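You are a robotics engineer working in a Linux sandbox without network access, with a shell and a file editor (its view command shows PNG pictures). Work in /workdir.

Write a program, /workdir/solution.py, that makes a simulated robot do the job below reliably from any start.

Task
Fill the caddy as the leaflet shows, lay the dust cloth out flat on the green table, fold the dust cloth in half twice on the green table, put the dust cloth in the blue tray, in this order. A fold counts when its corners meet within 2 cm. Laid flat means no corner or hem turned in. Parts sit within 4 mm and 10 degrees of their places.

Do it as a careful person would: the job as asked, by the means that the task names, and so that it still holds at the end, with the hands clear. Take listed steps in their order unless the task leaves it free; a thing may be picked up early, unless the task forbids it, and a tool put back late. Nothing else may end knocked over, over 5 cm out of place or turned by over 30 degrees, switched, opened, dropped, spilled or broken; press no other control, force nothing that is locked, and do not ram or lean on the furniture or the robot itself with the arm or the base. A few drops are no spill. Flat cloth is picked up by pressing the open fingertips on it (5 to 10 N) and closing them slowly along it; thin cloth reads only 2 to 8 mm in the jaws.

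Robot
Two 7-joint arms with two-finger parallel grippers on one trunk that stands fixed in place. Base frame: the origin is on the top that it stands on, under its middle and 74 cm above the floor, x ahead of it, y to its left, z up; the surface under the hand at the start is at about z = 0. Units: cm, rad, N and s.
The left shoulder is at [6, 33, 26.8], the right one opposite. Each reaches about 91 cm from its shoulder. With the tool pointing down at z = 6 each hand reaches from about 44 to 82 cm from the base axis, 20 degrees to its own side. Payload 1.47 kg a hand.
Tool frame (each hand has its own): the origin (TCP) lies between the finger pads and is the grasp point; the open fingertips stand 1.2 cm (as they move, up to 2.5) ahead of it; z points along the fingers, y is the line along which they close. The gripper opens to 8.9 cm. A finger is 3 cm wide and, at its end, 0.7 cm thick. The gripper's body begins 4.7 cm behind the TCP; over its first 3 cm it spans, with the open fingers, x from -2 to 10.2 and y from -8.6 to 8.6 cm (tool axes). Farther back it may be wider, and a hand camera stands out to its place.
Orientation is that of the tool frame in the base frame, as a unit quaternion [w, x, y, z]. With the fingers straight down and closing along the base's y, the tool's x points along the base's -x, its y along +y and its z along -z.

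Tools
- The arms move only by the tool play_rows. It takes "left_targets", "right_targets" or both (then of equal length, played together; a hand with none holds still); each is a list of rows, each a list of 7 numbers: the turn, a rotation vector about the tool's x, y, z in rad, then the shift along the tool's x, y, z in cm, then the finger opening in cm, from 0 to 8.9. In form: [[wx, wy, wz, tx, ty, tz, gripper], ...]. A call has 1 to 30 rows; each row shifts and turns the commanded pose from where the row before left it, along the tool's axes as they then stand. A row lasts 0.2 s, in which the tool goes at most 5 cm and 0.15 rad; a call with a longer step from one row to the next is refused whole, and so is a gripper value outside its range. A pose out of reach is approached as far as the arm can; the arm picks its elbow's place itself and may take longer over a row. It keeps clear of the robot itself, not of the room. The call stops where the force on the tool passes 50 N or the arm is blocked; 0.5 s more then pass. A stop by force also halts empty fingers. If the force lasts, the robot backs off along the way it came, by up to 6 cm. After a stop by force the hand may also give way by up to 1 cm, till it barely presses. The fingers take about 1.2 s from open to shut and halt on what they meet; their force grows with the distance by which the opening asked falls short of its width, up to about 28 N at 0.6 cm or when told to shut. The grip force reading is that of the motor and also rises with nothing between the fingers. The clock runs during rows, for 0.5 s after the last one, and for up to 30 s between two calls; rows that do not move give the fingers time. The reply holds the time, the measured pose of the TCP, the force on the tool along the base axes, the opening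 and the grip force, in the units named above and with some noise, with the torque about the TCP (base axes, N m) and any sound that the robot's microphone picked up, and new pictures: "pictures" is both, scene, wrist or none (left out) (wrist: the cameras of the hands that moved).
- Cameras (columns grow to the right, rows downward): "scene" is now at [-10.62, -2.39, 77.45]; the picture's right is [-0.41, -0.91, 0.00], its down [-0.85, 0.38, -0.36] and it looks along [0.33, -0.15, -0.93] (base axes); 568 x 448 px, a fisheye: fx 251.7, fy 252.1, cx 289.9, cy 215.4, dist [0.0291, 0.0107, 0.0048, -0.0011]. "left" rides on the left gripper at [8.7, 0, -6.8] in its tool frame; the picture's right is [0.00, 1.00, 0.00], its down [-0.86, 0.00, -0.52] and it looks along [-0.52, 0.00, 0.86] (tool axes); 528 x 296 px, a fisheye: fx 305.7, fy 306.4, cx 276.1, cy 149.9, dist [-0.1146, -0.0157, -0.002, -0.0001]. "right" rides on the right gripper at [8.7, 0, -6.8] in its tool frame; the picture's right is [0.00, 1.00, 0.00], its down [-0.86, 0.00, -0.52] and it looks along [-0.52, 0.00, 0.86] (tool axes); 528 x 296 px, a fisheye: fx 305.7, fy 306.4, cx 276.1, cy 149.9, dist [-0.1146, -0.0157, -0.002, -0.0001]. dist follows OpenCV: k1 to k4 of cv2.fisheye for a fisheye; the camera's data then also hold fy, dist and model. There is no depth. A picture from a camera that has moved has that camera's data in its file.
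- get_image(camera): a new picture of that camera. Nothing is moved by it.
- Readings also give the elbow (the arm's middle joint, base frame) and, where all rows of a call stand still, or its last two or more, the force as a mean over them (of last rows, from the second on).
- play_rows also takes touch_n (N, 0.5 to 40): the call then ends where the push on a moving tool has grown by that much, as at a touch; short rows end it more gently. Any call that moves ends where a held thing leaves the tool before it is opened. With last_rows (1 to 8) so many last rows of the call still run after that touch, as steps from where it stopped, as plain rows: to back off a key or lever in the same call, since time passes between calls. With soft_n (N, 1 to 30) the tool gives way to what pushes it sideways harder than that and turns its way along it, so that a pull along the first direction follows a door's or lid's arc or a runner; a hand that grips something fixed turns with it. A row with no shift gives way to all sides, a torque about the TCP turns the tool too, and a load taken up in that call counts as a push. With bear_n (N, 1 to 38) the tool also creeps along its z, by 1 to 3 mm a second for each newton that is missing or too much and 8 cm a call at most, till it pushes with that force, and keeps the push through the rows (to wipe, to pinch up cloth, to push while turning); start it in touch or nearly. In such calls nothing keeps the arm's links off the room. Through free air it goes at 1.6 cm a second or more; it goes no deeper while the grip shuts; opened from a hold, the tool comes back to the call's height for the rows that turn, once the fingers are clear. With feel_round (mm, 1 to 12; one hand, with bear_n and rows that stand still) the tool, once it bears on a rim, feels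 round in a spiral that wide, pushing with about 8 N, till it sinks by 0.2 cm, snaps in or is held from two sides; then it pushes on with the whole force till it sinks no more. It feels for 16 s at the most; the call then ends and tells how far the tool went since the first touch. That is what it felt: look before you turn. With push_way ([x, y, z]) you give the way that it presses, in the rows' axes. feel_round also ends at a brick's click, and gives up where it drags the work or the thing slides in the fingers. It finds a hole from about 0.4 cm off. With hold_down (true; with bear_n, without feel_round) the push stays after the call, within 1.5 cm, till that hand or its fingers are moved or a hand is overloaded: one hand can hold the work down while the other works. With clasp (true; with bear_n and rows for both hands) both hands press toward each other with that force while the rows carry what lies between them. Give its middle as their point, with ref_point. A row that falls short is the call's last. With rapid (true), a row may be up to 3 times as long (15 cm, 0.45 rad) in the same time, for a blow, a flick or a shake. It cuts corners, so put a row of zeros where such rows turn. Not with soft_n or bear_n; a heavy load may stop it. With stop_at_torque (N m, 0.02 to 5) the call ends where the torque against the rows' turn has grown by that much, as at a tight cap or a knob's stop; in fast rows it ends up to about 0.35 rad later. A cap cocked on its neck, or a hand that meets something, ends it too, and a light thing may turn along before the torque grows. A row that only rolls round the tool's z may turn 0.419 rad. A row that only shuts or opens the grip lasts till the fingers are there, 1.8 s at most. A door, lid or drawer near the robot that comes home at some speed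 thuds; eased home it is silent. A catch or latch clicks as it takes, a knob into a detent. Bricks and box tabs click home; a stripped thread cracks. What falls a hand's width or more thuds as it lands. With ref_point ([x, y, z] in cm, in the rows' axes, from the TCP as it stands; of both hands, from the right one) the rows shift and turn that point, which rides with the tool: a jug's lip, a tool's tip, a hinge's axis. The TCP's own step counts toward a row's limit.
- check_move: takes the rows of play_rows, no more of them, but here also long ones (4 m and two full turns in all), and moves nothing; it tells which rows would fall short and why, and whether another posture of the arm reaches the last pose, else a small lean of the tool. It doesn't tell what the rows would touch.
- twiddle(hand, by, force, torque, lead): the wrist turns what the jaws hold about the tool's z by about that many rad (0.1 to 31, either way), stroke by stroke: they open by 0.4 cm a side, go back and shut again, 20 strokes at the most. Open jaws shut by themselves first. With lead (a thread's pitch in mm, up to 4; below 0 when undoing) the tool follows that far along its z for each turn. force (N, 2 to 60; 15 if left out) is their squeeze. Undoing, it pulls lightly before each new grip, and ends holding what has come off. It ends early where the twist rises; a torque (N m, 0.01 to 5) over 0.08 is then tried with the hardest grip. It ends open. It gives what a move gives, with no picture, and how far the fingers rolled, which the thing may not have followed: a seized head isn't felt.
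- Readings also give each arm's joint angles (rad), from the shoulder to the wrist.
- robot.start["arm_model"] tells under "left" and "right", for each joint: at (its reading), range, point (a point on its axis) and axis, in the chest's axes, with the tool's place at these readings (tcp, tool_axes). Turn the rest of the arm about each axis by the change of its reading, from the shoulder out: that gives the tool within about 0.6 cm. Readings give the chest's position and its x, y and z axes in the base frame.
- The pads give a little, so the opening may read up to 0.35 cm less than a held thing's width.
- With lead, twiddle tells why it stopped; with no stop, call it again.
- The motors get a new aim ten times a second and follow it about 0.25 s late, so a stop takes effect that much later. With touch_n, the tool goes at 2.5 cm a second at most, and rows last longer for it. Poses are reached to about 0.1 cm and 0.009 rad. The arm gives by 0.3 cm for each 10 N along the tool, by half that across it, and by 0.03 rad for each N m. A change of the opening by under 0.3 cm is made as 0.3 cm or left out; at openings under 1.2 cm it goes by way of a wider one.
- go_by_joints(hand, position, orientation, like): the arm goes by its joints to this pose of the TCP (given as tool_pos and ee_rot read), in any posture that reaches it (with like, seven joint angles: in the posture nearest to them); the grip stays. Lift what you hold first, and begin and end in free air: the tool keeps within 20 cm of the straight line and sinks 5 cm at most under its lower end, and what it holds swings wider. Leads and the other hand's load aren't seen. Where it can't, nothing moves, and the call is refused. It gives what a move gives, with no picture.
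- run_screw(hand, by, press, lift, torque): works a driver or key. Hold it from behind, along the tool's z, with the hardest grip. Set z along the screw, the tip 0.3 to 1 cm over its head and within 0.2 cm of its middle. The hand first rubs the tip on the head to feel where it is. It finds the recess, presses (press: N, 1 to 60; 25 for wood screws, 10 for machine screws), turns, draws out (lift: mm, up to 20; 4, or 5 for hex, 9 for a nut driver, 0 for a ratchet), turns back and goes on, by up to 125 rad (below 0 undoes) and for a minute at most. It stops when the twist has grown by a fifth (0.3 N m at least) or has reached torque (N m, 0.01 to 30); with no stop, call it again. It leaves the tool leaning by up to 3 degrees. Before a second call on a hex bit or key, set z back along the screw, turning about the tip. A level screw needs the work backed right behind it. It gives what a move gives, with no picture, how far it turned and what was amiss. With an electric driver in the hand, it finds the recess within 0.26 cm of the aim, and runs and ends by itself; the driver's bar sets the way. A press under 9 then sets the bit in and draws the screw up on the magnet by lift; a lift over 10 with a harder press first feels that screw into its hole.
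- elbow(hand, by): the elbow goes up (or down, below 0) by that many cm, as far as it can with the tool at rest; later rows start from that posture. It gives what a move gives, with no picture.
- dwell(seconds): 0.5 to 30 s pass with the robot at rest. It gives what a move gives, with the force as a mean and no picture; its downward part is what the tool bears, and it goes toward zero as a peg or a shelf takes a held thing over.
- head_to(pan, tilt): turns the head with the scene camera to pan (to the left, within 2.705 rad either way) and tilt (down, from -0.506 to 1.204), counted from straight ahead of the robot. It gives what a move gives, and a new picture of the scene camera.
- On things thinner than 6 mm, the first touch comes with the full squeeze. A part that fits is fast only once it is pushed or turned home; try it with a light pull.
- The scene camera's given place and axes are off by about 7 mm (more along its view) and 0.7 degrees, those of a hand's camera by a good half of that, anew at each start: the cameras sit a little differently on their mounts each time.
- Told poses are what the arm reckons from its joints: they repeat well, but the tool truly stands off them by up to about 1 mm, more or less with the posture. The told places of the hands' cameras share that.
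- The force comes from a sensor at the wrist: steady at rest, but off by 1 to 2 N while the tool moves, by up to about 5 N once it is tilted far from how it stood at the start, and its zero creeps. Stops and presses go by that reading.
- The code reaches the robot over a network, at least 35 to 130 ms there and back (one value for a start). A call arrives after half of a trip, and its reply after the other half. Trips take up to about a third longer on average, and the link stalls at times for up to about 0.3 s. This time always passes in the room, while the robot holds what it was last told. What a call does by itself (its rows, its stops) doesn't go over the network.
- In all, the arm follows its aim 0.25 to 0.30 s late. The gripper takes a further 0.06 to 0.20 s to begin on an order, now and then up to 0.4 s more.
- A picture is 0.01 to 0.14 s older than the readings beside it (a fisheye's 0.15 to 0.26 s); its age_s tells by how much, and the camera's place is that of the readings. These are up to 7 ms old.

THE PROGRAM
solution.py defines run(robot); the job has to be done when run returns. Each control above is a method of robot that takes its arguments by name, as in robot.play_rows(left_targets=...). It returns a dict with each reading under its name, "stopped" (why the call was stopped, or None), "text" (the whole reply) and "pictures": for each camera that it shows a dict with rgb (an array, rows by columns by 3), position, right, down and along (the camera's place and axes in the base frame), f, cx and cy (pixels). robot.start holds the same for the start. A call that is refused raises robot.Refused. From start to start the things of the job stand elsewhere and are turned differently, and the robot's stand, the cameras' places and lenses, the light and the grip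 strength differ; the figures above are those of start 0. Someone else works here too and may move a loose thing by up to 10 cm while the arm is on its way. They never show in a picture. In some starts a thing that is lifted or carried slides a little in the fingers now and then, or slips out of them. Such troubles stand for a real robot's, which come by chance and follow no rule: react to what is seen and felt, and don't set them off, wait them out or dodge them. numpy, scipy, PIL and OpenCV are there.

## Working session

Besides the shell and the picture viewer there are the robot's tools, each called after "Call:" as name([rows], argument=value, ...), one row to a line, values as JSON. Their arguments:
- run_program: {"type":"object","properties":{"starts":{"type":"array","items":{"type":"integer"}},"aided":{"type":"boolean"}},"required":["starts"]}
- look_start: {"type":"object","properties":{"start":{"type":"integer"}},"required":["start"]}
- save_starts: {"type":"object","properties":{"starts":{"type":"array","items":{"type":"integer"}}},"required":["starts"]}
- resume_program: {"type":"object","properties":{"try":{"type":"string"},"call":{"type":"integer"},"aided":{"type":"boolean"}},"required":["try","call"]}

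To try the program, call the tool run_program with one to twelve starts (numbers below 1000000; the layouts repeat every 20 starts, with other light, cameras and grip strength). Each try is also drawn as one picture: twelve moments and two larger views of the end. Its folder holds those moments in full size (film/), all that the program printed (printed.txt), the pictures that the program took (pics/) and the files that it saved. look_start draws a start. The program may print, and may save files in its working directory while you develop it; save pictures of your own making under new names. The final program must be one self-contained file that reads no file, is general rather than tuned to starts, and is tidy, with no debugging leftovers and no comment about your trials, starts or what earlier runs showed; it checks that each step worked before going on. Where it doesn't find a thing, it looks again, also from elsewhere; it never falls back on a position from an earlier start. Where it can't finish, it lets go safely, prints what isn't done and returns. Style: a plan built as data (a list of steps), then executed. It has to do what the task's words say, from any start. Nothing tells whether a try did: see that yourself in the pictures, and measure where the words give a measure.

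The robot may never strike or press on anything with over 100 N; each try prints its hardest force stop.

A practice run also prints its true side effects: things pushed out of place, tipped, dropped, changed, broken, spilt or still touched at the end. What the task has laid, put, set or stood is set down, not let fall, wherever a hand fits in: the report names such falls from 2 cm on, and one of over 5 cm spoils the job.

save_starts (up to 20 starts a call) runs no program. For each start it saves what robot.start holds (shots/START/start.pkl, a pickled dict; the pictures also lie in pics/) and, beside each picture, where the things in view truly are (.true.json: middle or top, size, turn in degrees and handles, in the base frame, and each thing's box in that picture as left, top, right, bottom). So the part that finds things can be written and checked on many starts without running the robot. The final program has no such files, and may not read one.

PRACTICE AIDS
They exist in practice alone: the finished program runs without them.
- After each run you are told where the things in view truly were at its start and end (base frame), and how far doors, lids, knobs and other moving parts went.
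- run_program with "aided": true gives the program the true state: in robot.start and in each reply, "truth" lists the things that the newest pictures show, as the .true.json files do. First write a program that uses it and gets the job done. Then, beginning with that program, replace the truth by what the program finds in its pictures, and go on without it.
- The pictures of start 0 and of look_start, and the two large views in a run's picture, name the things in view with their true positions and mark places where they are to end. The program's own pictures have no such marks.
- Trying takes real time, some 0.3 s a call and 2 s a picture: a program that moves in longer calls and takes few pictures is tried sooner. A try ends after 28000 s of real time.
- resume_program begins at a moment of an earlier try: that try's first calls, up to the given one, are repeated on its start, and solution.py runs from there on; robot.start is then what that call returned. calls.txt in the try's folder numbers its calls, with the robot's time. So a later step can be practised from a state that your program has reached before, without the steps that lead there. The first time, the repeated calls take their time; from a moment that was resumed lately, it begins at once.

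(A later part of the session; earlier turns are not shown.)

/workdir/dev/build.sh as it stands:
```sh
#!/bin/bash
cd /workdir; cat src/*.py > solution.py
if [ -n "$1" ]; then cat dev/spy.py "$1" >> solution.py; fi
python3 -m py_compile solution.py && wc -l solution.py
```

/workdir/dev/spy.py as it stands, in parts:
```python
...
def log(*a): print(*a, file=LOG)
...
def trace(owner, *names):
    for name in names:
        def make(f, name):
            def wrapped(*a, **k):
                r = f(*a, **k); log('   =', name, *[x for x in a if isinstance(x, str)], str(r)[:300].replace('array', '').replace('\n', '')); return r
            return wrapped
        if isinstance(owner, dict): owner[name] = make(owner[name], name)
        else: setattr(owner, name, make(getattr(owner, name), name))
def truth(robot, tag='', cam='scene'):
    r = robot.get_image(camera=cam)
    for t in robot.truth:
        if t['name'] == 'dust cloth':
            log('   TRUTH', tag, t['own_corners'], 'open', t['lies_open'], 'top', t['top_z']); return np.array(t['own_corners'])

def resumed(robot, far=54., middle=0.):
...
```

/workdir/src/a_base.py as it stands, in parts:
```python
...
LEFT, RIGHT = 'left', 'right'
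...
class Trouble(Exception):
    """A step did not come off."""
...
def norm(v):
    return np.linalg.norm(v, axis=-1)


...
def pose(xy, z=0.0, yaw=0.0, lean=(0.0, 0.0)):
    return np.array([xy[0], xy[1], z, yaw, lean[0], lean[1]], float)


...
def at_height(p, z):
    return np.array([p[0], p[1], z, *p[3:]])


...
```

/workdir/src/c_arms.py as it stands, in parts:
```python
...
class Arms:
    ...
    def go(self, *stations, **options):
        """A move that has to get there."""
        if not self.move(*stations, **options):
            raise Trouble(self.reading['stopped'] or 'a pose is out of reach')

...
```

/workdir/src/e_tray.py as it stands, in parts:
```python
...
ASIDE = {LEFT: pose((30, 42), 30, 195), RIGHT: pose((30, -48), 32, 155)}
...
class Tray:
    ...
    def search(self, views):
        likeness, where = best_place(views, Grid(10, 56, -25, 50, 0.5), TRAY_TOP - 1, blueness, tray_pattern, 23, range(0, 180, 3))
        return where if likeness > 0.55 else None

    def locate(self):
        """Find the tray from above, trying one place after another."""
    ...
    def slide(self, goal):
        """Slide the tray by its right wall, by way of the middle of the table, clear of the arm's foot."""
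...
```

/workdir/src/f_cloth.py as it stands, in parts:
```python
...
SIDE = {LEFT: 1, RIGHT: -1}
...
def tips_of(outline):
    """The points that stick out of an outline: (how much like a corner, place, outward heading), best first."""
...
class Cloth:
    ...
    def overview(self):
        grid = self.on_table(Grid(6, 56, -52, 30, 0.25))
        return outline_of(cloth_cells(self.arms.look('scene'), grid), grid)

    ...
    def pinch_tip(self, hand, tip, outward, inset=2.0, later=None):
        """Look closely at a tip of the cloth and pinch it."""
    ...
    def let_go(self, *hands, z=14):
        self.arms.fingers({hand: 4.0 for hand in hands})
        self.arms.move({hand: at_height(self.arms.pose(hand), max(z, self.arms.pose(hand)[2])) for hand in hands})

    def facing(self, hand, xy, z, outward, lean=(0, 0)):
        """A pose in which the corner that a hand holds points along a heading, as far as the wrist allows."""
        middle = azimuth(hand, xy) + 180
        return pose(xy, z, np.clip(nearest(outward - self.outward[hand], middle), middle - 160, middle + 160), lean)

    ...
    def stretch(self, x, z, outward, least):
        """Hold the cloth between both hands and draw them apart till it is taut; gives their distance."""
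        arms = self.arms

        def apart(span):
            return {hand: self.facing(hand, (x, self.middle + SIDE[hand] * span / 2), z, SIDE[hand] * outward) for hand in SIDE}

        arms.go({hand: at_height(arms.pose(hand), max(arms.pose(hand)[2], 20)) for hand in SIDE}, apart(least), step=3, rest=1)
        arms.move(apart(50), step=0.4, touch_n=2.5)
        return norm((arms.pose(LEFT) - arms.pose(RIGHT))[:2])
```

```bash
cd /workdir && cat src/b_parts.py src/d_caddy.py; cat dev/lib.py dev/mont.py dev/tail_caddy.py
```

```text
# ---------------------------------------------------------------- the caddy and its parts

CADDY_HALF, CADDY_TOP = np.array([10.02, 6.24]), 2.5
WELLS = {'yellow pot': (6.21, 2.78), 'blue pot': (0.0, 2.78), 'green pot': (-6.21, 2.78)}
BRUSH_HOLE, PEG = (6.22, -3.32), (-5.48, -3.35)
WELL_RADIUS, HOLE_RADIUS, PEG_RADIUS, PEG_TOP = 2.32, 0.81, 1.1, 5.4
POT_HEIGHT, LID_RADIUS, DOT_RADIUS = 6.0, 2.27, 1.38
TAPE_HEIGHT, TAPE_RADIUS, CORE_RADIUS = 2.4, 2.55, 1.43
BRUSH_FOOT, BRUSH_LENGTH, HANDLE_LENGTH, HANDLE_RADIUS, FERRULE_RADIUS = 0.6, 12.5, 7.43, 0.66, 0.8
LEAFLET_HALF, LEAFLET_HEIGHT, LEAFLET_SLOPE, LEAFLET_DEPTH = 21.0, 26.5, 0.45, 19.3
FLAT_ON_TABLE = (5, 5, 0, 0, 0, 0)


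def caddy_shape(camera):
    edges = [circle_edge((*well, CADDY_TOP), WELL_RADIUS, +1) for well in WELLS.values()]
    edges.append(circle_edge((*BRUSH_HOLE, CADDY_TOP), HOLE_RADIUS, +1, 16))
    return edges + box_edges(camera, CADDY_HALF, CADDY_TOP)


def pot_shape(camera):
    lid = UP * POT_HEIGHT
    return [circle_edge(lid, DOT_RADIUS, +1), circle_edge(lid, LID_RADIUS, -1, facing=-camera)]


def tape_shape(camera):
    top = UP * TAPE_HEIGHT
    return [circle_edge(top, CORE_RADIUS, +1), circle_edge(top, TAPE_RADIUS, -1)]


def brush_shape(camera):
    side = np.append(unit(heading(camera) + 90), 0)
    edges = [line_edge(way * HANDLE_RADIUS + UP * 2.8, way * HANDLE_RADIUS + UP * 6.0, -way, 6) for way in (side, -side)]
    points, tangents, _ = circle_edge(UP * HANDLE_LENGTH, FERRULE_RADIUS, +1, 60, facing=camera, arc=40)
    return edges + [(points, tangents, np.tile(-UP, (len(points), 1)))]


def held_brush_shape(camera):
    points, tangents, _ = circle_edge((0, 0, 0), HANDLE_RADIUS, +1, 36, facing=camera, arc=50)
    return brush_shape(camera) + [(points, tangents, np.tile(UP, (len(points), 1)))]


def caddy_pattern(u, v):
    outside = np.maximum(np.abs(u) - CADDY_HALF[0], np.abs(v) - CADDY_HALF[1])
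    pattern = np.where(outside < 0, 1.0, np.where(outside < 2, 0.0, np.nan))
    for well in WELLS.values():
        pattern[np.hypot(u - well[0], v - well[1]) < WELL_RADIUS] = 0.35
    pattern[np.hypot(u - BRUSH_HOLE[0], v - BRUSH_HOLE[1]) < HOLE_RADIUS] = 0.1
    return pattern


def ring_pattern(inner, outer, middle):
    def pattern(u, v):
        r = np.hypot(u, v)
        return np.select([r < inner, r < outer, r < outer + 0.9], [middle, 1.0, 0.15], np.nan)
    return pattern


def leaflet_pattern(u, v):
    """The foot of the leaflet's face lies along u, and the face leans back toward +v."""
    outside = np.maximum(np.abs(u) - LEAFLET_HALF, -v)
    return np.where((outside < 2.5) & (v < 2.5), (outside < 0) * 1.0, np.nan)


def best_place(views, grid, z, channel, pattern, radius, yaws=(0,)):
    """The pose at which one of the views looks most like a pattern at a height, and how much."""
    found = []
    for view in views:
        likeness, yaw = match(channel(view.colours(grid.points(z))), grid, pattern, radius, yaws)
        cell = peak(likeness)
        found.append((likeness[cell], pose(grid.xy[cell], 0, yaw[cell])))
    return max(found, key=lambda f: f[0])


def find_leaflet(views):
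    """Pose of the middle of the leaflet's front foot, or None."""
    def paper(rgb):
        return np.clip(redness(rgb), -40, 0) + np.minimum(whiteness(rgb), 150) / 4
    likeness, where = best_place(views, Grid(2, 40, -112, -25, 0.5), 0, paper, leaflet_pattern, 24, range(60, 121, 3))
    return where if likeness > 0.55 else None


def find_caddy(views, grid, yaws=range(0, 360, 6)):
    likeness, where = best_place(views, grid, CADDY_TOP, warmth, caddy_pattern, 14.5, yaws)
    return where if likeness > 0.6 else None


def lid_name(view, where):
    """Which pot it is, by the colour of its dot against its white lid."""
    dot, ring = (np.nanmedian(view.colours(to_base(where, circle_edge(UP * POT_HEIGHT, r, 1)[0])[None])[0], 0)
                 for r in (0.7, 1.8))
    red, _, blue = np.log((dot + 5) / (ring + 5))
    return 'yellow pot' if red - blue > 0.3 else 'blue pot' if blue - red > 0.35 else 'green pot'


def find_pot(views, grid, name, foot=0.0):
    found = []
    for view in views:
        likeness, _ = match(whiteness(view.colours(grid.points(foot + POT_HEIGHT))), grid,
                            ring_pattern(DOT_RADIUS, LID_RADIUS, 0.25), 3.3)
        while likeness.max() > 0.55:
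            rough = pose(grid.xy[peak(likeness)], foot)
            likeness[norm(grid.xy - rough[:2]) < 3.5] = 0
            where, (share,), _ = fit_shape([view], pot_shape, whiteness, rough, FLAT_ON_TABLE, (0.5, 0.3))
            if share > 0.6 and lid_name(view, where) == name:
                found.append((share, where))
    return max(found, key=lambda f: f[0])[1] if found else None


def find_tape(views, grid, foot=0.0):
    found = []
    for view in views:
        likeness, rough = best_place([view], grid, foot + TAPE_HEIGHT, blueness,
                                     ring_pattern(CORE_RADIUS, TAPE_RADIUS, 0.0), 3.6)
        if likeness > 0.55:
            where, (share,), _ = fit_shape([view], tape_shape, blueness, at_height(rough, foot), FLAT_ON_TABLE, (0.5, 0.3))
            found.append((share, where))
    share, where = max(found, key=lambda f: f[0], default=(0, None))
    return where if share > 0.6 else None


def find_brush(views, grid, foot=BRUSH_FOOT):
    """The brush stands where a plumb line runs through red from end to end of its handle."""
    def red_along(view, heights):
        colours = [redness(view.colours(grid.points(foot + z))) for z in heights]
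        return np.mean(np.clip((np.nan_to_num(colours) - 35) / 25, 0, 1), 0)

    score = sum(red_along(view, np.linspace(2.2, 6.2, 9)) - 0.5 * red_along(view, (-0.3, 7.6, 8.3)) for view in views)
    score *= grid.possible
    if score.max() < 0.5:
        return None
    rough = pose(grid.xy[peak(score)], foot)
    where, shares, _ = fit_shape(views, brush_shape, deep_redness, rough, FLAT_ON_TABLE, (0.6, 0.4, 0.3))
    return where if max(shares) > 0.55 else None


# ---------------------------------------------------------------- filling the caddy

class Part:
    """What is known of a part.  Its pose is that of the middle of its foot."""

    def __init__(self, seat, seat_z, rim_z, table_z, height, radius, width, grip_z, shape, channel, find):
        self.seat, self.seat_z, self.rim_z, self.table_z = seat, seat_z, rim_z, table_z
        self.height, self.radius, self.width, self.grip_z = height, radius, width, grip_z
        self.shape, self.channel, self.find = shape, channel, find


def pot(name):
    return Part(WELLS[name], 0.6, CADDY_TOP, 0.0, POT_HEIGHT, LID_RADIUS, 4.5, 5.8, pot_shape, whiteness,
                lambda views, grid, foot: find_pot(views, grid, name, foot))


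PARTS = {name: pot(name) for name in WELLS}
PARTS['tape roll'] = Part(PEG, 2.55, PEG_TOP, 0.0, TAPE_HEIGHT, TAPE_RADIUS, 5.0, 2.9, tape_shape, blueness, find_tape)
PARTS['brush'] = Part(BRUSH_HOLE, 0.6, CADDY_TOP, BRUSH_FOOT, BRUSH_LENGTH, 1.1, 1.8, 8.5, held_brush_shape, deep_redness,
                      find_brush)
LOOKOUTS = [pose((28, -78), 42, 150, unit(-30) * 25), pose((30, -55), 42, 180, (25, 0)),
            pose((30, -36), 40, 180, (20, 0)), pose((38, -66), 36, 180, (10, 0)), pose((28, -84), 36, 120, (0, -10))]
TRAVEL_Z = 23.0


class Caddy:
    """The right hand's work at the caddy."""

    def __init__(self, arms):
        self.arms = arms
        self.leaflet = self.where = None
        self.parts = {}
        self.seated = set()

    def grid(self, near=None, cell=0.3):
        """Where to search: round a place or the whole side of the table, but not on the leaflet's drawings."""
        grid = Grid(2, 60, -104, -8, cell) if near is None else Grid.around(near, 16 + 20 * cell, cell)
        if self.leaflet is not None:
            grid.possible = gap_to_leaflet(grid.points(0), self.leaflet) > 1.5
        return grid

    def seat(self, name):
        part = PARTS[name]
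        return pose(to_base(self.where, (*part.seat, 0)), part.seat_z)

    def note_caddy(self, view):
        """Bring the caddy's pose up to date from a view; False if it isn't seen."""
        for rough in (lambda: self.where, lambda: find_caddy([view], self.grid(self.where, 0.5))):
            guess = rough()
            if guess is not None:
                where, (share,), _ = fit_shape([view], caddy_shape, lightness, guess, (5, 5, 0, 20, 0, 0))
                if share > 0.25:
                    self.where = where
                    self.parts.update({name: self.seat(name) for name in self.seated})
                    return True
        return False

    def note_parts(self, views, names):
        """Bring the poses of parts on the table up to date; gives the names of those seen."""
        found = {name: PARTS[name].find(views, self.grid(self.parts.get(name)), PARTS[name].table_z) for name in names}
        found = {name: where for name, where in found.items() if where is not None}
        self.parts.update(found)
        return set(found)

    def survey(self, names):
        """Look over the table from one place after another till the caddy and these parts are found."""
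        views = []
        self.where = None
        for name in names:
            self.parts.pop(name, None)
        self.arms.rise(RIGHT, 40)
        for lookout in LOOKOUTS:
            self.arms.go({RIGHT: lookout}, rest=1)
            views.append(self.arms.look(RIGHT))
            if len(views) < 2:
                continue
            self.leaflet = find_leaflet(views)
            self.where = find_caddy(views, self.grid(cell=0.5))
            self.note_parts(views, [name for name in names if name not in self.parts])
            if self.where is not None and self.leaflet is not None and set(names) <= set(self.parts):
                return views
        if self.where is None:
            raise Trouble('the caddy was not found')
        return views

    def calibrate(self):
        """See the caddy from three sides, which shows how the camera really sits on the hand."""
        for _ in range(3):
            views = self.survey(list(PARTS))[:2]
            close = []
            for turn in (-75, 0, 75):
                station = pose(self.where[:2] + (3, 0), TRAVEL_Z, 180 + turn)
                self.arms.go({RIGHT: station}, rest=1)
                close.append(self.arms.look(RIGHT))
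            where, shares, mount = fit_shape(close + views, caddy_shape, lightness, self.where, (5, 5, 0, 20, 0, 0),
                                             (1.3, 0.8, 0.5, 0.3, 0.3), np.zeros(6))
            if min(shares[:3]) > 0.5:
                self.where, self.arms.mount[RIGHT] = where, mount
                return
        raise Trouble('the caddy could not be measured')

    def room(self, points, but=None):
        """The least gap between some points and the things on the table."""
        gaps = [gap_to_post(points, SHOULDER[RIGHT], 8.0, 60), gap_to_box(points, self.where, CADDY_HALF, CADDY_TOP - 1.2),
                gap_to_post(points, to_base(self.where, (*PEG, 0)), PEG_RADIUS, PEG_TOP) + (9 if but == 'tape roll' else 0)]
        if self.leaflet is not None:
            gaps.append(gap_to_leaflet(points, self.leaflet) - 0.5)
        for name, where in self.parts.items():
            if name != but:
                gaps.append(gap_to_post(points, where, PARTS[name].radius, where[2] + PARTS[name].height))
        if but != 'brush' and 'brush' in self.parts and 'brush' not in self.seated:
            gaps.append(gap_to_post(points, self.parts['brush'], 2.9, 2.5))
        return min(gap.min() for gap in gaps)

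    def roomiest(self, name, stations, opening):
        """Of some hand poses, the one with enough room, little pitch and a short turn of the wrist."""
        outline = hand_outline(opening)
        yaw = self.arms.pose(RIGHT)[3]

        def merit(p):
            room = min(self.room(to_base(shifted(p, z=lift), outline), name) for lift in (0, 2, 4))
            return min(room, 2.0) - norm(p[4:]) / 15 - abs(p[3] - yaw) / 400 - abs(p[3] - 180 - azimuth(RIGHT, p)) / 400

        stations = [p for p in stations if wrist_in_reach(RIGHT, p)]
        if not stations:
            raise Trouble(f'the {name} is out of reach')
        return max(stations, key=merit)

    def grasp_pose(self, name):
        part, where = PARTS[name], self.parts[name]
        return self.roomiest(name, [easy_pose(RIGHT, where, where[2] + part.grip_z, pitch, turn)
                                    for turn in range(-160, 161, 10) for pitch in (0, -12, 12, -22)], part.width + 1.6)

    def pick(self, name):
        """Take a part up; gives its pose at the moment of gripping."""
        part, arms = PARTS[name], self.arms
        loose = [other for other in PARTS if other not in self.seated]
        for _ in range(5):
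            if name not in self.parts:
                self.survey(loose)
            if name not in self.parts:
                raise Trouble(f'the {name} was not found')
            grasp = self.grasp_pose(name)
            hover = at_height(grasp, self.parts[name][2] + part.height + 4.5)
            if name == 'brush':
                hover = shifted(hover, unit(grasp[3]) * -3)
            hover[2] = max(hover[2], 11)
            arms.go({RIGHT: at_height(arms.pose(RIGHT), TRAVEL_Z - 5)}, {RIGHT: at_height(hover, TRAVEL_Z - 5)}, {RIGHT: hover},
                    opening={RIGHT: part.width + 1.6}, rest=1)
            before = self.parts[name]
            view = arms.look(RIGHT)
            self.note_caddy(view)
            if name not in self.note_parts([view], loose):
                del self.parts[name]
                continue
            if norm((self.parts[name] - before)[:2]) > 1.0:
                continue
            grasp[:2] = self.parts[name][:2]
            arms.go({RIGHT: at_height(grasp, hover[2] - 1)})
            if arms.move({RIGHT: grasp}, step=0.5, touch_n=6):
                arms.fingers({RIGHT: 0})
                if abs(arms.width(RIGHT) - part.width) < 0.6:
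                    return self.parts.pop(name)
                arms.fingers({RIGHT: part.width + 1.6})
            arms.rise(RIGHT, hover[2])
        raise Trouble(f'the {name} could not be gripped')

    def see_in_hand(self, name, view, expected):
        """The held part's pose as the hand's camera shows it, or None.  It slides and swings about the grip."""
        part = PARTS[name]
        pivot = UP * min(part.grip_z, part.height)

        def shape(camera):
            return [(points - pivot, *rest) for points, *rest in part.shape(camera + pivot)]

        guess = np.concatenate([to_base(expected, pivot), expected[3:]])
        fits = [fit_shape([view], shape, part.channel, shifted(guess, z=-sunk), (0.04, 0.04, 1, 0, 1, 1), (0.7, 0.4, 0.3))
                for sunk in (0, 0.8, 1.6)]
        where, (share,), _ = max(fits, key=lambda fit: round(fit[1][0], 1))
        return np.concatenate([to_base(where, -pivot), where[3:]]) if share > 0.5 else None

    def carry_height(self, name, start, goal, held):
        """The lowest height at which the hand and the part it holds pass over everything between two poses."""
        part = PARTS[name]
        foot = np.vstack([circle_edge((0, 0, 0), part.radius, 1, 12)[0]])
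        outline = np.vstack([hand_outline(part.width), to_local(start, to_base(held, foot))])
        z = start[2] - held[2] + max(part.rim_z, 3.7) + 1.0
        while z < TRAVEL_Z + 2 and min(self.room(to_base(at_height(p, z), outline)) for p in np.linspace(start, goal, 30)) < 1.2:
            z += 1.0
        return z

    def bring_over_seat(self, name, held):
        """Carry the held part to above its seat; gives its pose there."""
        part, arms = PARTS[name], self.arms
        for _ in range(4):
            here, seat = arms.pose(RIGHT), self.seat(name)
            goal = self.roomiest(name, [carried(here, held, pose(seat, part.seat_z, held[3] + turn))
                                        for turn in range(-360, 361, 10)], part.width + 1.0)
            z = self.carry_height(name, here, goal, held)
            arms.go({RIGHT: at_height(here, z)}, step=2)
            arms.go({RIGHT: at_height(goal, z)}, step=3, rest=1)
            held = carried(held, here, arms.pose(RIGHT))
            view = arms.look(RIGHT)
            seen = self.see_in_hand(name, view, held)
            if seen is None and abs(arms.width(RIGHT) - part.width) > 0.6:
                raise Trouble(f'the {name} is not in the fingers')
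            held = held if seen is None else seen
            if not self.note_caddy(view):
                here = arms.pose(RIGHT)
                arms.go({RIGHT: at_height(here, 30)}, rest=1)
                held = carried(held, here, arms.pose(RIGHT))
                self.note_caddy(arms.look(RIGHT))
            elif norm((self.seat(name) - seat)[:2]) < 1.0:
                return held
        raise Trouble('the caddy is not where it was')

    def let_in(self, name, held):
        """Let the held part down into its seat, feeling for it if need be; False if it stays on the rim."""
        part, arms = PARTS[name], self.arms
        goal = carried(arms.pose(RIGHT), held, pose(self.seat(name), part.seat_z, held[3]))
        rim = shifted(goal, z=part.rim_z - part.seat_z + 0.6)
        arms.go({RIGHT: at_height(rim, arms.pose(RIGHT)[2])}, {RIGHT: rim}, step=1.5, rest=1)
        arms.go({RIGHT: rim})
        arms.move({RIGHT: goal}, step=0.2, touch_n=4)
        if arms.pose(RIGHT)[2] > goal[2] + 0.5:
            down = (tool_axes(arms.pose(RIGHT)).T @ -UP).tolist()
            arms.move(opening={RIGHT: 0}, rest=2, bear_n=7, feel_round=4, push_way=down)
        return arms.pose(RIGHT)[2] < goal[2] + 0.5

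    def place(self, name, held):
        part, arms = PARTS[name], self.arms
        for _ in range(4):
            held = self.bring_over_seat(name, held)
            over = arms.pose(RIGHT)
            if self.let_in(name, held):
                arms.fingers({RIGHT: part.width + 1.0})
                arms.rise(RIGHT, part.seat_z + part.height + 4, step=2)
                return
            held = carried(held, over, arms.pose(RIGHT))
        raise Trouble(f'the {name} does not go into its place')

    def is_seated(self, name):
        part, arms = PARTS[name], self.arms
        for z, back in ((18, 3), (20, 6)):
            arms.rise(RIGHT, 18)
            here = arms.pose(RIGHT)
            arms.go({RIGHT: pose(self.seat(name)[:2] - unit(here[3]) * back, z, here[3], here[4:])}, rest=1)
            view = arms.look(RIGHT)
            self.note_caddy(view)
            where = part.find([view], Grid.around(self.seat(name), 6, 0.2), part.seat_z)
            if where is not None and norm((where - self.seat(name))[:2]) < 0.4:
                return True
        return False

    def stow(self, name):
        """Put a part in its place, and start over if it slips on the way."""
        for _ in range(3):
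            try:
                self.place(name, self.pick(name))
            except Trouble:
                if self.arms.width(RIGHT) > 1 and self.arms.opening[RIGHT] == 0:
                    raise
                self.arms.rise(RIGHT, 18)
            if self.is_seated(name):
                self.seated.add(name)
                self.parts[name] = self.seat(name)
                return
        raise Trouble(f'the {name} does not sit in its place')

import glob, json, pickle, time, sys
for f in sorted(glob.glob('/workdir/src/*.py')): exec(compile(open(f).read(), f, 'exec'))
np.set_printoptions(precision=2, suppress=True, linewidth=160)
def load_pic(png):
    d = json.load(open(png[:-4] + '.json')); d['rgb'] = cv2.imread(png)[..., ::-1].copy(); return d
def load_view(png, mount=np.zeros(6)): return View(load_pic(png), mount)
def save(name, im): cv2.imwrite('/workdir/my/' + name, np.nan_to_num(im).clip(0, 255).astype(np.uint8)[..., ::-1] if im.ndim == 3 else np.nan_to_num(im).clip(0,255).astype(np.uint8))
import sys, cv2, numpy as np, glob, os
# usage: mont.py out cols scale files...
out, cols, sc = sys.argv[1], int(sys.argv[2]), float(sys.argv[3])
fs = sys.argv[4:]
ims = []
for f in fs:
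    i = cv2.imread(f)
    i = cv2.resize(i, None, fx=sc, fy=sc, interpolation=cv2.INTER_CUBIC if sc > 1 else cv2.INTER_AREA)
    cv2.putText(i, os.path.basename(f)[:-4], (3, 12), 0, .42, (0, 255, 255), 1)
    ims.append(i)
W = max(i.shape[1] for i in ims)
rows = []
for k in range(0, len(ims), cols):
    r = ims[k:k + cols]; H = max(i.shape[0] for i in r)
    row = np.zeros((H, W * cols, 3), np.uint8)
    for j, i in enumerate(r): row[:i.shape[0], j * W:j * W + i.shape[1]] = i
    rows.append(row)
cv2.imwrite(out, np.vstack(rows))
trace(Caddy, 'see_in_hand', 'is_seated', 'pick', 'let_in')
def run(robot):
    robot = Spy(robot); arms = Arms(robot); caddy = Caddy(arms)
    try:
        caddy.calibrate(); log('mount', arms.mount[RIGHT], caddy.where, caddy.leaflet, caddy.parts)
        for name in PARTS: caddy.stow(name)
        print('ok')
    except Trouble as e: print('TROUBLE', e)
```

```bash
cd /workdir && cat runs/016_start3/log.txt | cut -c1-260; cat runs/016_start3/printed.txt | tail -30
```

```text
1 overview>look PIC scene
[(np.float64(0.7641235497109513), array([30.28, -6.77]), -176.73580118472233), (np.float64(0.6281040705311528), array([29.  ,  6.46]), -179.28154728777344)]
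2 let_go>fingers t114 r[49.0,-24.4,6.9,351.4,-0.4,-0.1] F[0.1,-0.0,0.0] w4.04 e[16,-31,55] 
3 let_go t116 r[49.0,-24.4,14.1,351.4,-0.1,0.0] F[0.2,0.0,-0.1] w4.04 e[12,-32,56] 
4 pinch_tip t122 r[33.0,-7.2,16.0,101.3,-0.2,0.1] F[-0.3,-0.2,0.1] w4.04 e[2,-31,56] 
5 pinch_tip t123 r[32.3,-6.6,13.0,93.2,-0.2,0.2] F[-0.3,0.0,-0.1] w4.04 e[3,-30,56] 
6 pinch_tip>close_view>look PIC right
7 pinch_tip t125 r[31.4,-7.8,5.0,98.1,0.2,0.0] F[0.1,-0.4,0.2] w4.04 e[10,-29,56] 
8 pinch_tip t126 r[31.4,-7.7,3.1,98.2,0.2,0.0] F[-0.1,-0.1,-0.2] w4.04 e[12,-29,56] 
9 pinch_tip>squeeze t135 r[31.6,-7.6,2.6,98.4,0.2,0.3] F[0.4,-0.8,6.4] w0.28 e[13,-29,56] 
   = pinch_tip right True
10 truth PIC scene
   TRUTH tip [[31.1, -7.0, 0.0], [53.3, -25.0, 0.1], [27.6, 6.1, 0.1], [49.7, 24.4, 4.6]] open 0.58 top 5.8
11 stretch t138 l[39.9,14.1,35.0,224.7,0.2,0.1] F[-0.2,-0.3,-0.2] w0.2 e[0,29,56] r[40.0,-14.1,34.6,134.7,-0.4,-0.2] F[-0.1,-0.3,-0.3] w0.2 e[2,-32,56] 
12 stretch t142 l[40.1,19.7,35.0,225.0,0.3,-0.0] F[-0.5,-2.3,-0.3] w0.2 e[-1,29,55] r[40.1,-19.6,34.8,135.2,0.1,-0.0] F[-0.1,1.5,-0.2] w0.2 e[0,-32,56]  the force on the tool changed by as much 
   = stretch 39.32
13 truth PIC scene
   TRUTH stretch [[39.6, -20.1, 31.2], [40.0, -22.6, 5.5], [32.0, 20.0, 5.9], [40.3, 20.0, 32.5]] open 0.15 top 33.7
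14  t146 l[59.9,19.2,11.8,225.0,-0.0,0.1] F[-0.2,-0.6,-0.5] w0.2 e[23,34,51] r[59.9,-19.3,11.9,135.1,-0.2,-0.2] F[0.1,0.4,-0.5] w0.2 e[22,-31,52] 
15 truth PIC scene
   TRUTH over [[59.3, -20.3, 8.4], [61.8, -23.0, -17.5], [52.8, 20.0, -17.3], [60.1, 19.4, 9.4]] open 0.16 top 10.6
16  t152 l[21.9,19.1,3.2,224.9,-8.4,-0.1] F[-0.6,-0.6,0.2] w0.2 e[-2,31,55] r[21.9,-19.0,3.0,135.0,-8.0,-0.1] F[0.2,0.2,0.1] w0.2 e[0,-34,56] 
17 truth PIC scene
   TRUTH laid [[20.6, -19.7, 0.1], [49.7, -20.4, 0.1], [44.6, 24.3, 0.1], [21.8, 19.4, 0.7]] open 0.84 top 2.7
18 let_go>fingers t154 l[21.9,19.0,3.2,224.9,-8.2,-0.2] F[-0.7,-0.3,-0.1] w4.0 e[-2,31,55] r[21.9,-19.0,3.0,135.0,-8.0,-0.1] F[0.1,0.0,0.0] w4.0 e[0,-34,56] 
19 let_go t155 l[21.9,19.1,14.0,224.9,-8.2,-0.3] F[-0.6,0.2,-0.2] w4.0 e[-13,34,50] r[21.9,-19.1,14.0,135.0,-8.0,-0.1] F[0.3,-0.1,-0.4] w4.0 e[-10,-38,51] 
20  t158 l[29.9,42.0,30.0,195.1,-0.1,0.2] F[-0.2,0.0,-0.2] w4.0 e[-12,36,50] r[30.0,-48.0,32.0,154.6,-0.3,0.3] F[0.1,-0.1,-0.1] w4.0 e[-11,-40,50] 
21 truth PIC scene
   TRUTH free [[19.1, -19.5, 0.1], [49.7, -20.2, 0.1], [44.5, 24.3, 0.1], [22.3, 20.2, 0.1]] open 0.85 top 2.5
22 overview>look PIC scene
[(np.float64(0.6904508695680447), array([45.46, 24.92]), 66.24088526727436), (np.float64(0.23326790352050641), array([ 50.7 , -19.26]), -47.4902218922537)]
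23 pinch_tip t161 l[44.7,23.0,13.0,156.3,-0.0,-0.0] F[-0.3,-0.1,0.3] w4.0 e[9,33,56] 
24 pinch_tip>close_view>look PIC left
25 pinch_tip t162 l[44.1,22.2,5.1,152.9,0.3,-0.2] F[0.5,-1.0,1.3] w4.0 e[14,30,56] 
26 pinch_tip t163 l[44.1,22.2,5.1,153.1,0.3,-0.1] F[-0.8,-0.3,1.3] w4.0 e[14,30,56]  the force on the tool changed by as much 
27 pinch_tip>squeeze t167 l[44.1,22.2,3.0,153.3,-0.2,0.1] F[-0.8,-0.2,1.4] w0.0 e[15,30,55] 
   = pinch_tip left False
28 pinch_tip t170 r[49.3,-17.7,13.1,222.5,-0.1,0.2] F[0.2,0.0,0.5] w4.0 e[13,-29,55] 
29 pinch_tip>close_view>look PIC right
30 pinch_tip t171 r[48.4,-18.3,5.0,230.6,0.1,-0.2] F[0.1,-0.2,0.3] w4.0 e[16,-26,54] 
31 pinch_tip t172 r[48.4,-18.4,3.2,230.4,0.1,-0.2] F[0.3,-0.1,0.2] w4.0 e[17,-25,53] 
32 pinch_tip>squeeze t182 r[48.5,-18.2,2.6,230.3,0.0,0.3] F[-0.9,0.1,6.4] w0.24 e[18,-25,53] 
   = pinch_tip right True
33 stretch t186 l[39.9,17.0,34.9,135.1,0.2,0.2] F[-0.3,-0.4,-0.1] w0.0 e[2,36,56] r[39.9,-17.0,34.6,225.3,0.2,-0.3] F[0.2,0.2,-0.5] w0.24 e[3,-39,56] 
34 stretch t190 l[40.0,25.1,35.0,135.2,0.1,-0.4] F[-0.5,-0.6,-0.2] w0.0 e[-1,37,56] r[40.0,-25.1,35.1,224.8,-0.2,-0.2] F[0.1,0.0,-0.4] w0.24 e[1,-41,55] 
   = stretch 50.27003580663136
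35 truth PIC scene
   TRUTH stretch [[41.1, -33.1, 8.3], [39.9, -26.1, 31.8], [58.5, -8.8, -0.7], [29.6, 1.3, 1.3]] open 0.47 top 34.0
36  t194 l[15.0,24.8,33.9,134.8,-14.7,0.2] F[-1.0,-0.4,-0.4] w0.0 e[-14,44,46] r[15.0,-24.6,34.0,225.1,-14.9,0.5] F[-0.2,-0.2,-0.2] w0.24 e[-10,-50,46] 
37  t199 l[51.5,24.4,5.9,135.3,0.3,0.4] F[-1.8,0.7,3.6] w0.0 e[18,29,54] r[50.3,-24.6,3.4,225.1,-0.4,-0.0] F[0.5,-0.2,-0.3] w0.24 e[18,-25,53]  the force on the tool passed its limit at
38 truth PIC scene
   TRUTH trouble [[26.0, -29.0, 0.1], [50.3, -25.6, 0.1], [40.1, -18.4, 0.2], [28.5, -3.7, 1.3]] open 0.38 top 3.5
TROUBLE stopped in row 26 (left hand): the force on the tool passed its limit at 55 N (the readings are from after the stop); the commanded pose is now the measured one
```

View /workdir/start0/pics/000_scene.png

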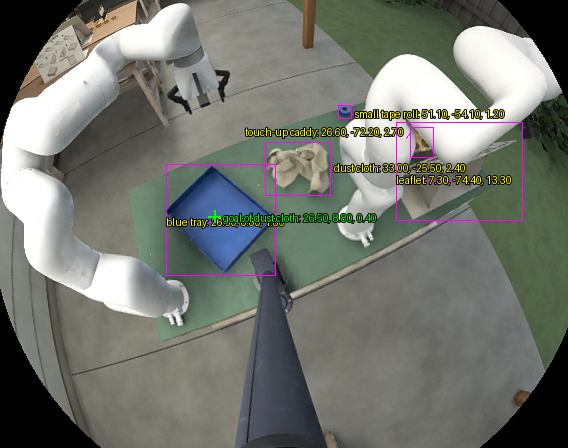

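```bash
cd /workdir && ls shots | head -30; ls shots/0; python3 - <<'E'
import json,glob
for s in range(20):
    T={}
    for f in glob.glob(f'shots/{s}/**/*.true.json',recursive=True):
        d=json.load(open(f))
        for t in (d if isinstance(d,list) else d.get('things',[])): T[t['name']]=t
    if s==0:
        for t in T.values(): print(json.dumps(t)[:700])
    print(s,{n[:9]:[round(v) for v in (t.get('middle') or t.get('top'))[:2]] for n,t in T.items()})
E
```

```text
0
1
10
11
12
13
14
15
16
17
18
19
2
3
4
5
6
7
8
9
pics
start.pkl
{"name": "touch-up caddy", "centre": [26.6, -72.2, 2.7], "size": [20.0, 12.4, 5.4], "yaw": 82.0, "tilt": 0, "foot_top_z": [0.0, 5.4], "box": [4, 26, 18, 58]}
{"name": "green paint sample", "centre": [40.1, -74.8, 3.0], "size": [4.6, 4.6, 6.0], "yaw": 171.0, "tilt": 0, "foot_top_z": [0.0, 6.0], "box": [-4, 75, 1, 93]}
{"name": "blue paint sample", "centre": [47.4, -73.0, 3.0], "size": [4.6, 4.6, 6.0], "yaw": 150.0, "tilt": 0, "foot_top_z": [0.0, 6.0], "box": [-8, 96, 4, 125]}
{"name": "yellow paint sample", "centre": [26.9, -48.6, 3.0], "size": [4.6, 4.6, 6.0], "yaw": 2.0, "tilt": 0, "foot_top_z": [0.0, 6.0], "box": [12, -26, 54, 34]}
{"name": "small tape roll", "centre": [51.1, -54.1, 1.2], "size": [5.2, 4.9, 2.4], "yaw": -79.0, "tilt": 0, "foot_top_z": [0.0, 2.4], "box": [16, 99, 34, 129]}
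{"name": "round sash brush", "centre": [46.0, -63.0, 6.9], "size": [2.1, 2.1, 12.5], "yaw": 90.0, "tilt": 0, "foot_top_z": [0.6, 13.1], "box": [-8, 97, 8, 121]}
{"name": "dust cloth", "centre": [33.0, -25.5, 2.4], "corners": [[20.0, -27.9, 1.5], [37.0, -34.3, 4.1], [42.5, -18.5, 2.6], [27.0, -15.6, 1.7]], "top_z": 7.0, "own_corners": [[36.5, -13.3, 0.4], [27.0, -15.6, 1.7], [22.8, -23.0, 0.1], [36.8, -32.9, 0.1]], "lies_open": 0.22, "box": [34, -109, 214, 71]}
{"name": "green table", "top": [24.0, -30.0, 0.0], "size": [142.0, 58.0], "yaw": 90.0}
{"name": "blue tray", "centre": [26.5, 8.8, 1.8], "size": [24.0, 31.0, 3.5], "yaw": 116.0, "tilt": 0, "foot_top_z": [0.0, 3.5], "box": [175, -132, 492, 81]}
{"name": "leaflet", "centre": [7.3, -74.4, 13.3], "size": [42.0, 19.3, 26.5], "yaw": 89.0, "tilt": 0, "foot_top_z": [0.0, 26.5]}Traceback (most recent call last):
  File "<stdin>", line 9, in <module>
TypeError: 'NoneType' object is not subscriptable
```

```bash
cd /workdir && ls runs; ls runs/012_start0 | head; python3 - <<'E'
import json,glob
for s in range(20):
    try: d=json.load(open(f'runs/012_start{s}/truth.json'))
    except Exception as e: continue
    print(s, type(d), str(d)[:200]); break
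E
```

```text
002_start1
003_start0
004_start0
005_start0
006_start0
007_start0
008_start0
009_start0
010_start0
011_start0
011_start17
011_start2
012_start0
012_start1
012_start14
012_start15
012_start16
012_start19
012_start3
012_start4
012_start5
012_start6
012_start7
012_start9
013_start0
013_start16
014_start0
014_start1
014_start10
014_start11
014_start2
014_start3
014_start4
014_start5
014_start6
014_start7
014_start8
014_start9
015_start0
015_start3
015_start6
015_start7
016_start3
calls.txt
film
film.png
log.txt
pics
printed.txt
solution.py
truth.json
0 <class 'list'> [{'name': 'touch-up caddy', 'centre': [26.6, -72.2, 2.7], 'size': [20.0, 12.4, 5.4], 'yaw': 82.0, 'tilt': 0, 'foot_top_z': [0.0, 5.4]}, {'name': 'green paint sample', 'centre': [40.1, -74.8, 3.0], 'si
```

```bash
cd /workdir && python3 - <<'E'
import json,glob
for s in range(20):
    T={}
    for f in glob.glob(f'shots/{s}/**/*.true.json',recursive=True):
        d=json.load(open(f))
        for t in (d if isinstance(d,list) else d.get('things',[])): T[t['name']]=t
    print(s,' '.join(f"{n.split()[-1][:5] if 'paint' not in n else n[:3]}{[round(v) for v in (t.get('centre') or t.get('top'))[:2]]}".replace(' ','')+(f"y{t['yaw']:.0f}" if n in('blue tray','touch-up caddy') else '')+(str(t['size']) if 'table' in n else '') for n,t in sorted(T.items()) if 'paint' not in n and 'tape' not in n))
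E
```

```text
0 tray[26,9]y116 cloth[33,-26] table[24,-30][142.0, 58.0] leafl[7,-74] brush[46,-63] caddy[27,-72]y82
1 tray[26,9]y77 cloth[32,-35] table[24,-30][142.0, 58.0] leafl[8,-68] brush[46,-63] caddy[33,-88]y171
2 tray[30,9]y86 cloth[30,-30] table[24,-30][142.0, 58.0] leafl[5,-79] brush[46,-63] caddy[25,-73]y81
3 tray[23,10]y94 cloth[29,-24] table[24,-20][142.0, 58.0] leafl[5,-69] brush[46,-53] caddy[24,-62]y83
4 tray[27,10]y77 cloth[29,-34] table[24,-30][142.0, 58.0] leafl[14,-77] brush[46,-63] caddy[35,-80]y93
5 tray[32,23]y76 cloth[31,-23] table[24,-20][142.0, 58.0] leafl[9,-63] brush[46,-53] caddy[31,-50]y111
6 tray[26,14]y95 cloth[30,-31] table[19,-25][142.0, 58.0] leafl[1,-72] brush[41,-58] caddy[21,-57]y92
7 tray[28,9]y87 cloth[31,-27] table[24,-20][142.0, 58.0] leafl[5,-69] brush[46,-53] caddy[24,-55]y-85
8 tray[34,25]y107 cloth[33,-24] table[24,-20][142.0, 58.0] leafl[6,-67] brush[46,-53] caddy[25,-58]y88
9 tray[25,10]y105 cloth[31,-21] table[24,-20][142.0, 58.0] leafl[5,-69] brush[46,-53] caddy[24,-64]y96
10 tray[27,12]y88 cloth[34,-18] table[24,-20][142.0, 58.0] leafl[5,-69] brush[46,-53] caddy[27,-48]y96
11 tray[30,0]y94 cloth[30,-36] table[24,-30][142.0, 58.0] leafl[9,-75] brush[46,-63] caddy[33,-79]y96
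12 tray[33,15]y101 cloth[34,-20] table[24,-20][142.0, 58.0] leafl[5,-69] brush[46,-53] caddy[26,-52]y90
13 tray[28,12]y79 cloth[24,-17] table[24,-20][142.0, 58.0] leafl[5,-69] brush[46,-53] caddy[25,-74]y-98
14 tray[32,12]y117 cloth[29,-21] table[24,-20][142.0, 58.0] leafl[5,-69] brush[46,-53] caddy[24,-53]y85
15 tray[25,5]y101 cloth[31,-26] table[24,-30][142.0, 58.0] leafl[5,-79] brush[46,-63] caddy[28,-84]y175
16 tray[25,12]y79 cloth[28,-17] table[24,-20][142.0, 58.0] leafl[5,-69] brush[46,-53] caddy[41,-41]y172
17 tray[24,3]y81 cloth[28,-34] table[24,-30][142.0, 58.0] leafl[7,-78] brush[46,-63] caddy[27,-69]y106
18 tray[27,7]y79 cloth[33,-24] table[24,-20][142.0, 58.0] leafl[5,-69] brush[46,-53] caddy[24,-59]y97
19 tray[32,12]y72 cloth[31,-32] table[24,-30][142.0, 58.0] leafl[7,-72] brush[46,-63] caddy[30,-72]y61
```

```bash
cd /workdir && grep -H TRUTH runs/0*/log.txt runs/0*/printed.txt 2>/dev/null | python3 -c "
import sys,re,ast,numpy as np,collections
D=collections.defaultdict(list)
for l in sys.stdin:
    m=re.search(r'start(\d+).*?(\[\[.*?\]\])',l)
    if not m: continue
    c=np.array(ast.literal_eval(m.group(2)))
    D[int(m.group(1))].append([np.linalg.norm(c[i]-c[j]) for i,j in ((0,1),(2,3),(1,2),(0,3),(0,2),(1,3))])
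for s,v in D.items(): print(s,len(v),np.max(v,0).round(1))
"; grep -h "stretch" runs/015_start*/log.txt | cut -c1-230; cat runs/016_start3/calls.txt | tail -42 | cut -c1-100 | head -26
```

```text
0 4 [24.1 30.  38.1 30.9 20.2 47.7]
3 11 [30.6 30.7 45.  40.1 50.6 50.7]
6 6 [28.1 15.8 40.6 40.2 41.3 42.2]
7 6 [26.4 20.6 42.  43.6 30.6 50. ]
44 stretch t93 l[30.0, 9.0, 29.7, 180.0, -0.1, 0.5] F[-0.2, -0.1, 0.3] w0.26 r[30.0, -15.0, 30.0, 360.0, -0.2, -0.0] F[0.0, 0.1, -0.3] w0.23 
45 stretch t100 l[30.1, 20.4, 30.1, 180.0, -0.1, 0.3] F[-0.5, -2.3, 0.0] w0.26 r[30.0, -26.4, 30.0, 352.4, 0.2, -0.1] F[-0.2, 2.5, -0.1] w0.26  the row's line, as far along as the tool got
   = stretch 46.770068419877255
   TRUTH stretch [[40.5, -7.6, 17.0], [30.0, -27.1, 26.6], [29.5, 4.1, 4.7], [32.8, 20.5, 27.2]] open 0.23 top 29.2
45 stretch t97 l[29.8, 12.0, 29.8, 180.3, -0.5, 0.5] F[-0.3, -0.3, -0.5] w0.2 r[30.0, -12.0, 30.1, 359.7, -0.3, -0.1] F[0.1, -0.5, 0.0] w0.24 
46 stretch t104 l[30.1, 23.7, 29.9, 180.0, -0.1, 0.5] F[-0.2, -0.7, -0.3] w0.2 r[30.0, -24.0, 30.1, 358.5, 0.2, -0.0] F[-0.2, 0.4, -0.3] w0.24 
47 stretch t105 l[30.2, 24.9, 30.0, 180.0, -0.0, 0.3] F[-0.3, -1.2, -0.2] w0.2 r[30.0, -25.2, 30.1, 358.5, 0.2, -0.0] F[0.0, 1.4, -0.3] w0.24 
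   = stretch 50.050143855937115
   TRUTH stretch [[29.0, -8.4, 8.7], [30.8, -25.8, 26.6], [27.2, 9.1, 5.5], [30.6, 24.9, 27.6]] open 0.31 top 29.3
44 stretch t89 l[29.8, 12.1, 29.7, 180.2, -0.5, 0.3] F[0.0, -0.2, -0.1] w0.32 r[30.1, -12.1, 30.0, 360.3, -0.1, 0.2] F[0.1, 0.3, 0.0] w0.76 
45 stretch t94 l[30.0, 20.2, 30.0, 179.9, 0.1, 0.1] F[0.0, -2.0, -0.3] w0.32 r[30.0, -20.2, 30.0, 359.1, 0.0, 0.2] F[0.0, 1.8, 0.1] w0.84  the row's line, as far along as the tool got
   = stretch 40.40001980197535
   TRUTH stretch [[26.4, 3.8, 15.7], [30.5, -20.6, 29.0], [33.3, 19.0, 28.2], [29.6, 21.4, 25.5]] open 0.3 top 29.5
60 stretch t124 l[30.0, 11.9, 29.9, 180.3, 0.1, 0.3] F[0.2, -0.1, 0.0] w0.28 r[30.1, -11.9, 29.8, 180.0, -0.5, -0.2] F[0.3, 0.1, 0.0] w1.2 
61 stretch t129 l[30.0, 19.6, 30.0, 180.2, 0.2, 0.2] F[0.6, -1.8, -0.3] w0.28 r[30.1, -19.5, 30.0, 180.0, -0.5, -0.1] F[-0.2, 1.9, -0.2] w1.24  the row's line, as far along as the tool got
   = stretch 39.040081967127065
   TRUTH stretch [[24.8, -14.1, 5.8], [32.1, -20.3, 21.6], [33.8, 19.8, 27.6], [29.6, 20.7, 25.4]] open 0.26 top 29.5
45 stretch t102 l[30.1, 12.1, 29.7, 179.7, -0.5, 0.3] F[-0.2, 0.0, -0.3] w0.24 r[30.0, -12.1, 30.1, 180.1, -0.3, -0.1] F[0.0, 0.6, -0.2] w0.24 
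46 stretch t108 l[30.1, 21.6, 29.9, 180.0, -0.5, -0.1] F[-0.3, -2.4, -0.2] w0.24 r[30.0, -21.5, 30.1, 180.1, -0.3, -0.0] F[0.0, 2.1, -0.1] w0.24  the row's line, as far along as the tool got
   = stretch 43.08016713059502
   TRUTH stretch [[23.8, 4.8, 23.3], [30.3, 22.5, 26.3], [27.1, -11.2, 4.9], [28.7, -23.3, 21.5]] open 0.33 top 30.8
61 stretch t138 l[30.0, 12.0, 30.0, 180.3, 0.2, -0.1] F[0.0, -0.4, 0.1] w0.24 r[30.0, -11.9, 29.8, 180.0, -0.6, -0.3] F[-0.2, 0.1, -0.3] w0.24 
62 stretch t144 l[30.0, 22.8, 29.9, 180.0, -0.2, -0.2] F[-0.3, -2.3, -0.1] w0.24 r[30.0, -23.1, 30.0, 180.1, -0.1, -0.2] F[-0.4, 1.9, -0.3] w0.24  the row's line, as far along as the tool got
   = stretch 45.98000108742931
   TRUTH stretch [[35.1, 11.3, 3.8], [30.2, 23.9, 26.5], [23.0, -15.1, 13.3], [30.4, -25.3, 20.3]] open 0.3 top 28.7
47 104.9 s play_rows
48 105.0 s get_image
49 107.9 s play_rows
50 112.8 s play_rows
51 112.9 s get_image
52 114.4 s play_rows
53 115.5 s play_rows
54 122.1 s play_rows
55 123.4 s play_rows
56 123.6 s get_image
57 124.7 s play_rows
58 126.1 s play_rows
59 134.6 s play_rows
60 134.7 s get_image
61 138.2 s play_rows
62 142.2 s play_rows
63 142.2 s get_image
64 146.3 s play_rows
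65 146.4 s get_image
66 151.7 s play_rows
67 151.8 s get_image
68 153.7 s play_rows
69 155.1 s play_rows
70 157.8 s play_rows
71 157.9 s get_image
72 158.1 s get_image
```

```bash
cd /workdir
sed -i 's/arms.move(apart(50), step=0.4, touch_n=2.5)/arms.move(apart(56), step=0.4, touch_n=2.5)/' src/f_cloth.py
cat > dev/tail_c.py <<'E'
trace(Cloth, 'stretch', 'pinch_tip')
def run(robot):
    robot, arms, tray, c = resumed(robot)
    try:
        tray.where = pose((33, 37), 0, 90); tray.locate(); tray.slide(pose((33, 42), 0, 90)); arms.go(ASIDE)
        both = lambda x, z, s, o, lean=(0, 0): {h: c.facing(h, (x, c.middle + SIDE[h] * s / 2), z, SIDE[h] * o, lean) for h in SIDE}
        truth(robot, 'before')
        tips = [t for t in tips_of(c.overview()) if t[1][0] > 40]; log(tips)
        tips = sorted(tips[:2], key=lambda t: -t[1][1])
        for h, t in zip((LEFT, RIGHT), tips):
            if not c.pinch_tip(h, t[1], t[2]): raise Trouble('pinch')
        truth(robot, 'pinched')
        span = c.stretch(40, 35, 45, 36); truth(robot, 'stretch')
        arms.go(both(17, 35, span - 1, 45, (-15, 0)), step=3, rest=4); truth(robot, 'hang')
        arms.go(both(19, 31, span - 1, 45, (-10, 0)), both(28, 24, span - 1, 45), step=2); truth(robot, 'mid')
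        arms.go(both(46, 6, span - 1, 45), both(50, 3, span - 1, 45), step=2, rest=1); truth(robot, 'laid')
        c.let_go(LEFT, RIGHT); arms.go({h: at_height(arms.pose(h), 25) for h in SIDE}, ASIDE); truth(robot, 'free')
        print('ok')
    except Trouble as e: print('TROUBLE', e); truth(robot, 'trouble')
E
dev/build.sh dev/tail_c.py
```

```text
1126 solution.py
```

Call:
resume_program(try="runs/016_start3", call=71, aided=true)

```text
start 3: the program ran to its end; ended at 202 s after 28 calls; force stops 0; side effects: kit cloth is still touched; picture: runs/017_start3/film.png
truly, at the start (base frame, cm): touch-up caddy middle [24.1, -62.4, 2.7], turned 83.0 degrees; green paint sample middle [42.5, -78.0, 3.0], turned 52.0 degrees; blue paint sample middle [43.0, -42.0, 3.0], turned -106.0 degrees; yellow paint sample middle [36.9, -57.7, 3.0], turned -135.0 degrees; small tape roll middle [47.8, -59.2, 1.2], turned -169.0 degrees; round sash brush middle [46.0, -53.0, 6.9], turned 90.0 degrees; dust cloth middle [29.3, -24.2, 2.4], its own corners [[40.2, -14.4, 0.5], [27.5, -13.0, 0.1], [23.5, -18.0, 0.1], [27.0, -32.5, 0.5]], 22% lying open; green table top [24.0, -20.0, 0.0], turned 90.0 degrees; blue tray top [23.3, 9.7, 0.4], turned 94.0 degrees; leaflet middle [5.2, -69.0, 13.3], turned 90.0 degrees; blue tray middle [23.3, 9.7, 1.8], turned 94.0 degrees
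truly, at the end (base frame, cm): touch-up caddy middle [24.1, -62.4, 2.7], turned 83.0 degrees; green paint sample middle [42.5, -78.0, 3.0], turned 52.0 degrees; blue paint sample middle [43.0, -42.0, 3.0], turned -106.0 degrees; yellow paint sample middle [36.9, -57.7, 3.0], turned -135.0 degrees; small tape roll middle [47.8, -59.2, 1.2], turned -169.0 degrees; round sash brush middle [46.0, -53.0, 6.9], turned 90.0 degrees; dust cloth middle [40.1, -13.1, 10.0], its own corners [[44.8, -24.6, 8.5], [40.0, -19.1, 31.4], [44.4, 2.2, 2.5], [42.1, 1.3, 0.1]], 18% lying open; green table top [24.0, -20.0, 0.0], turned 90.0 degrees; blue tray top [32.6, 42.1, 0.4], turned 90.0 degrees; blue tray middle [32.6, 42.1, 1.8], turned 90.0 degrees
TROUBLE stopped in row 13 (left hand): the held thing left the tool; the commanded pose is now the measured one
```

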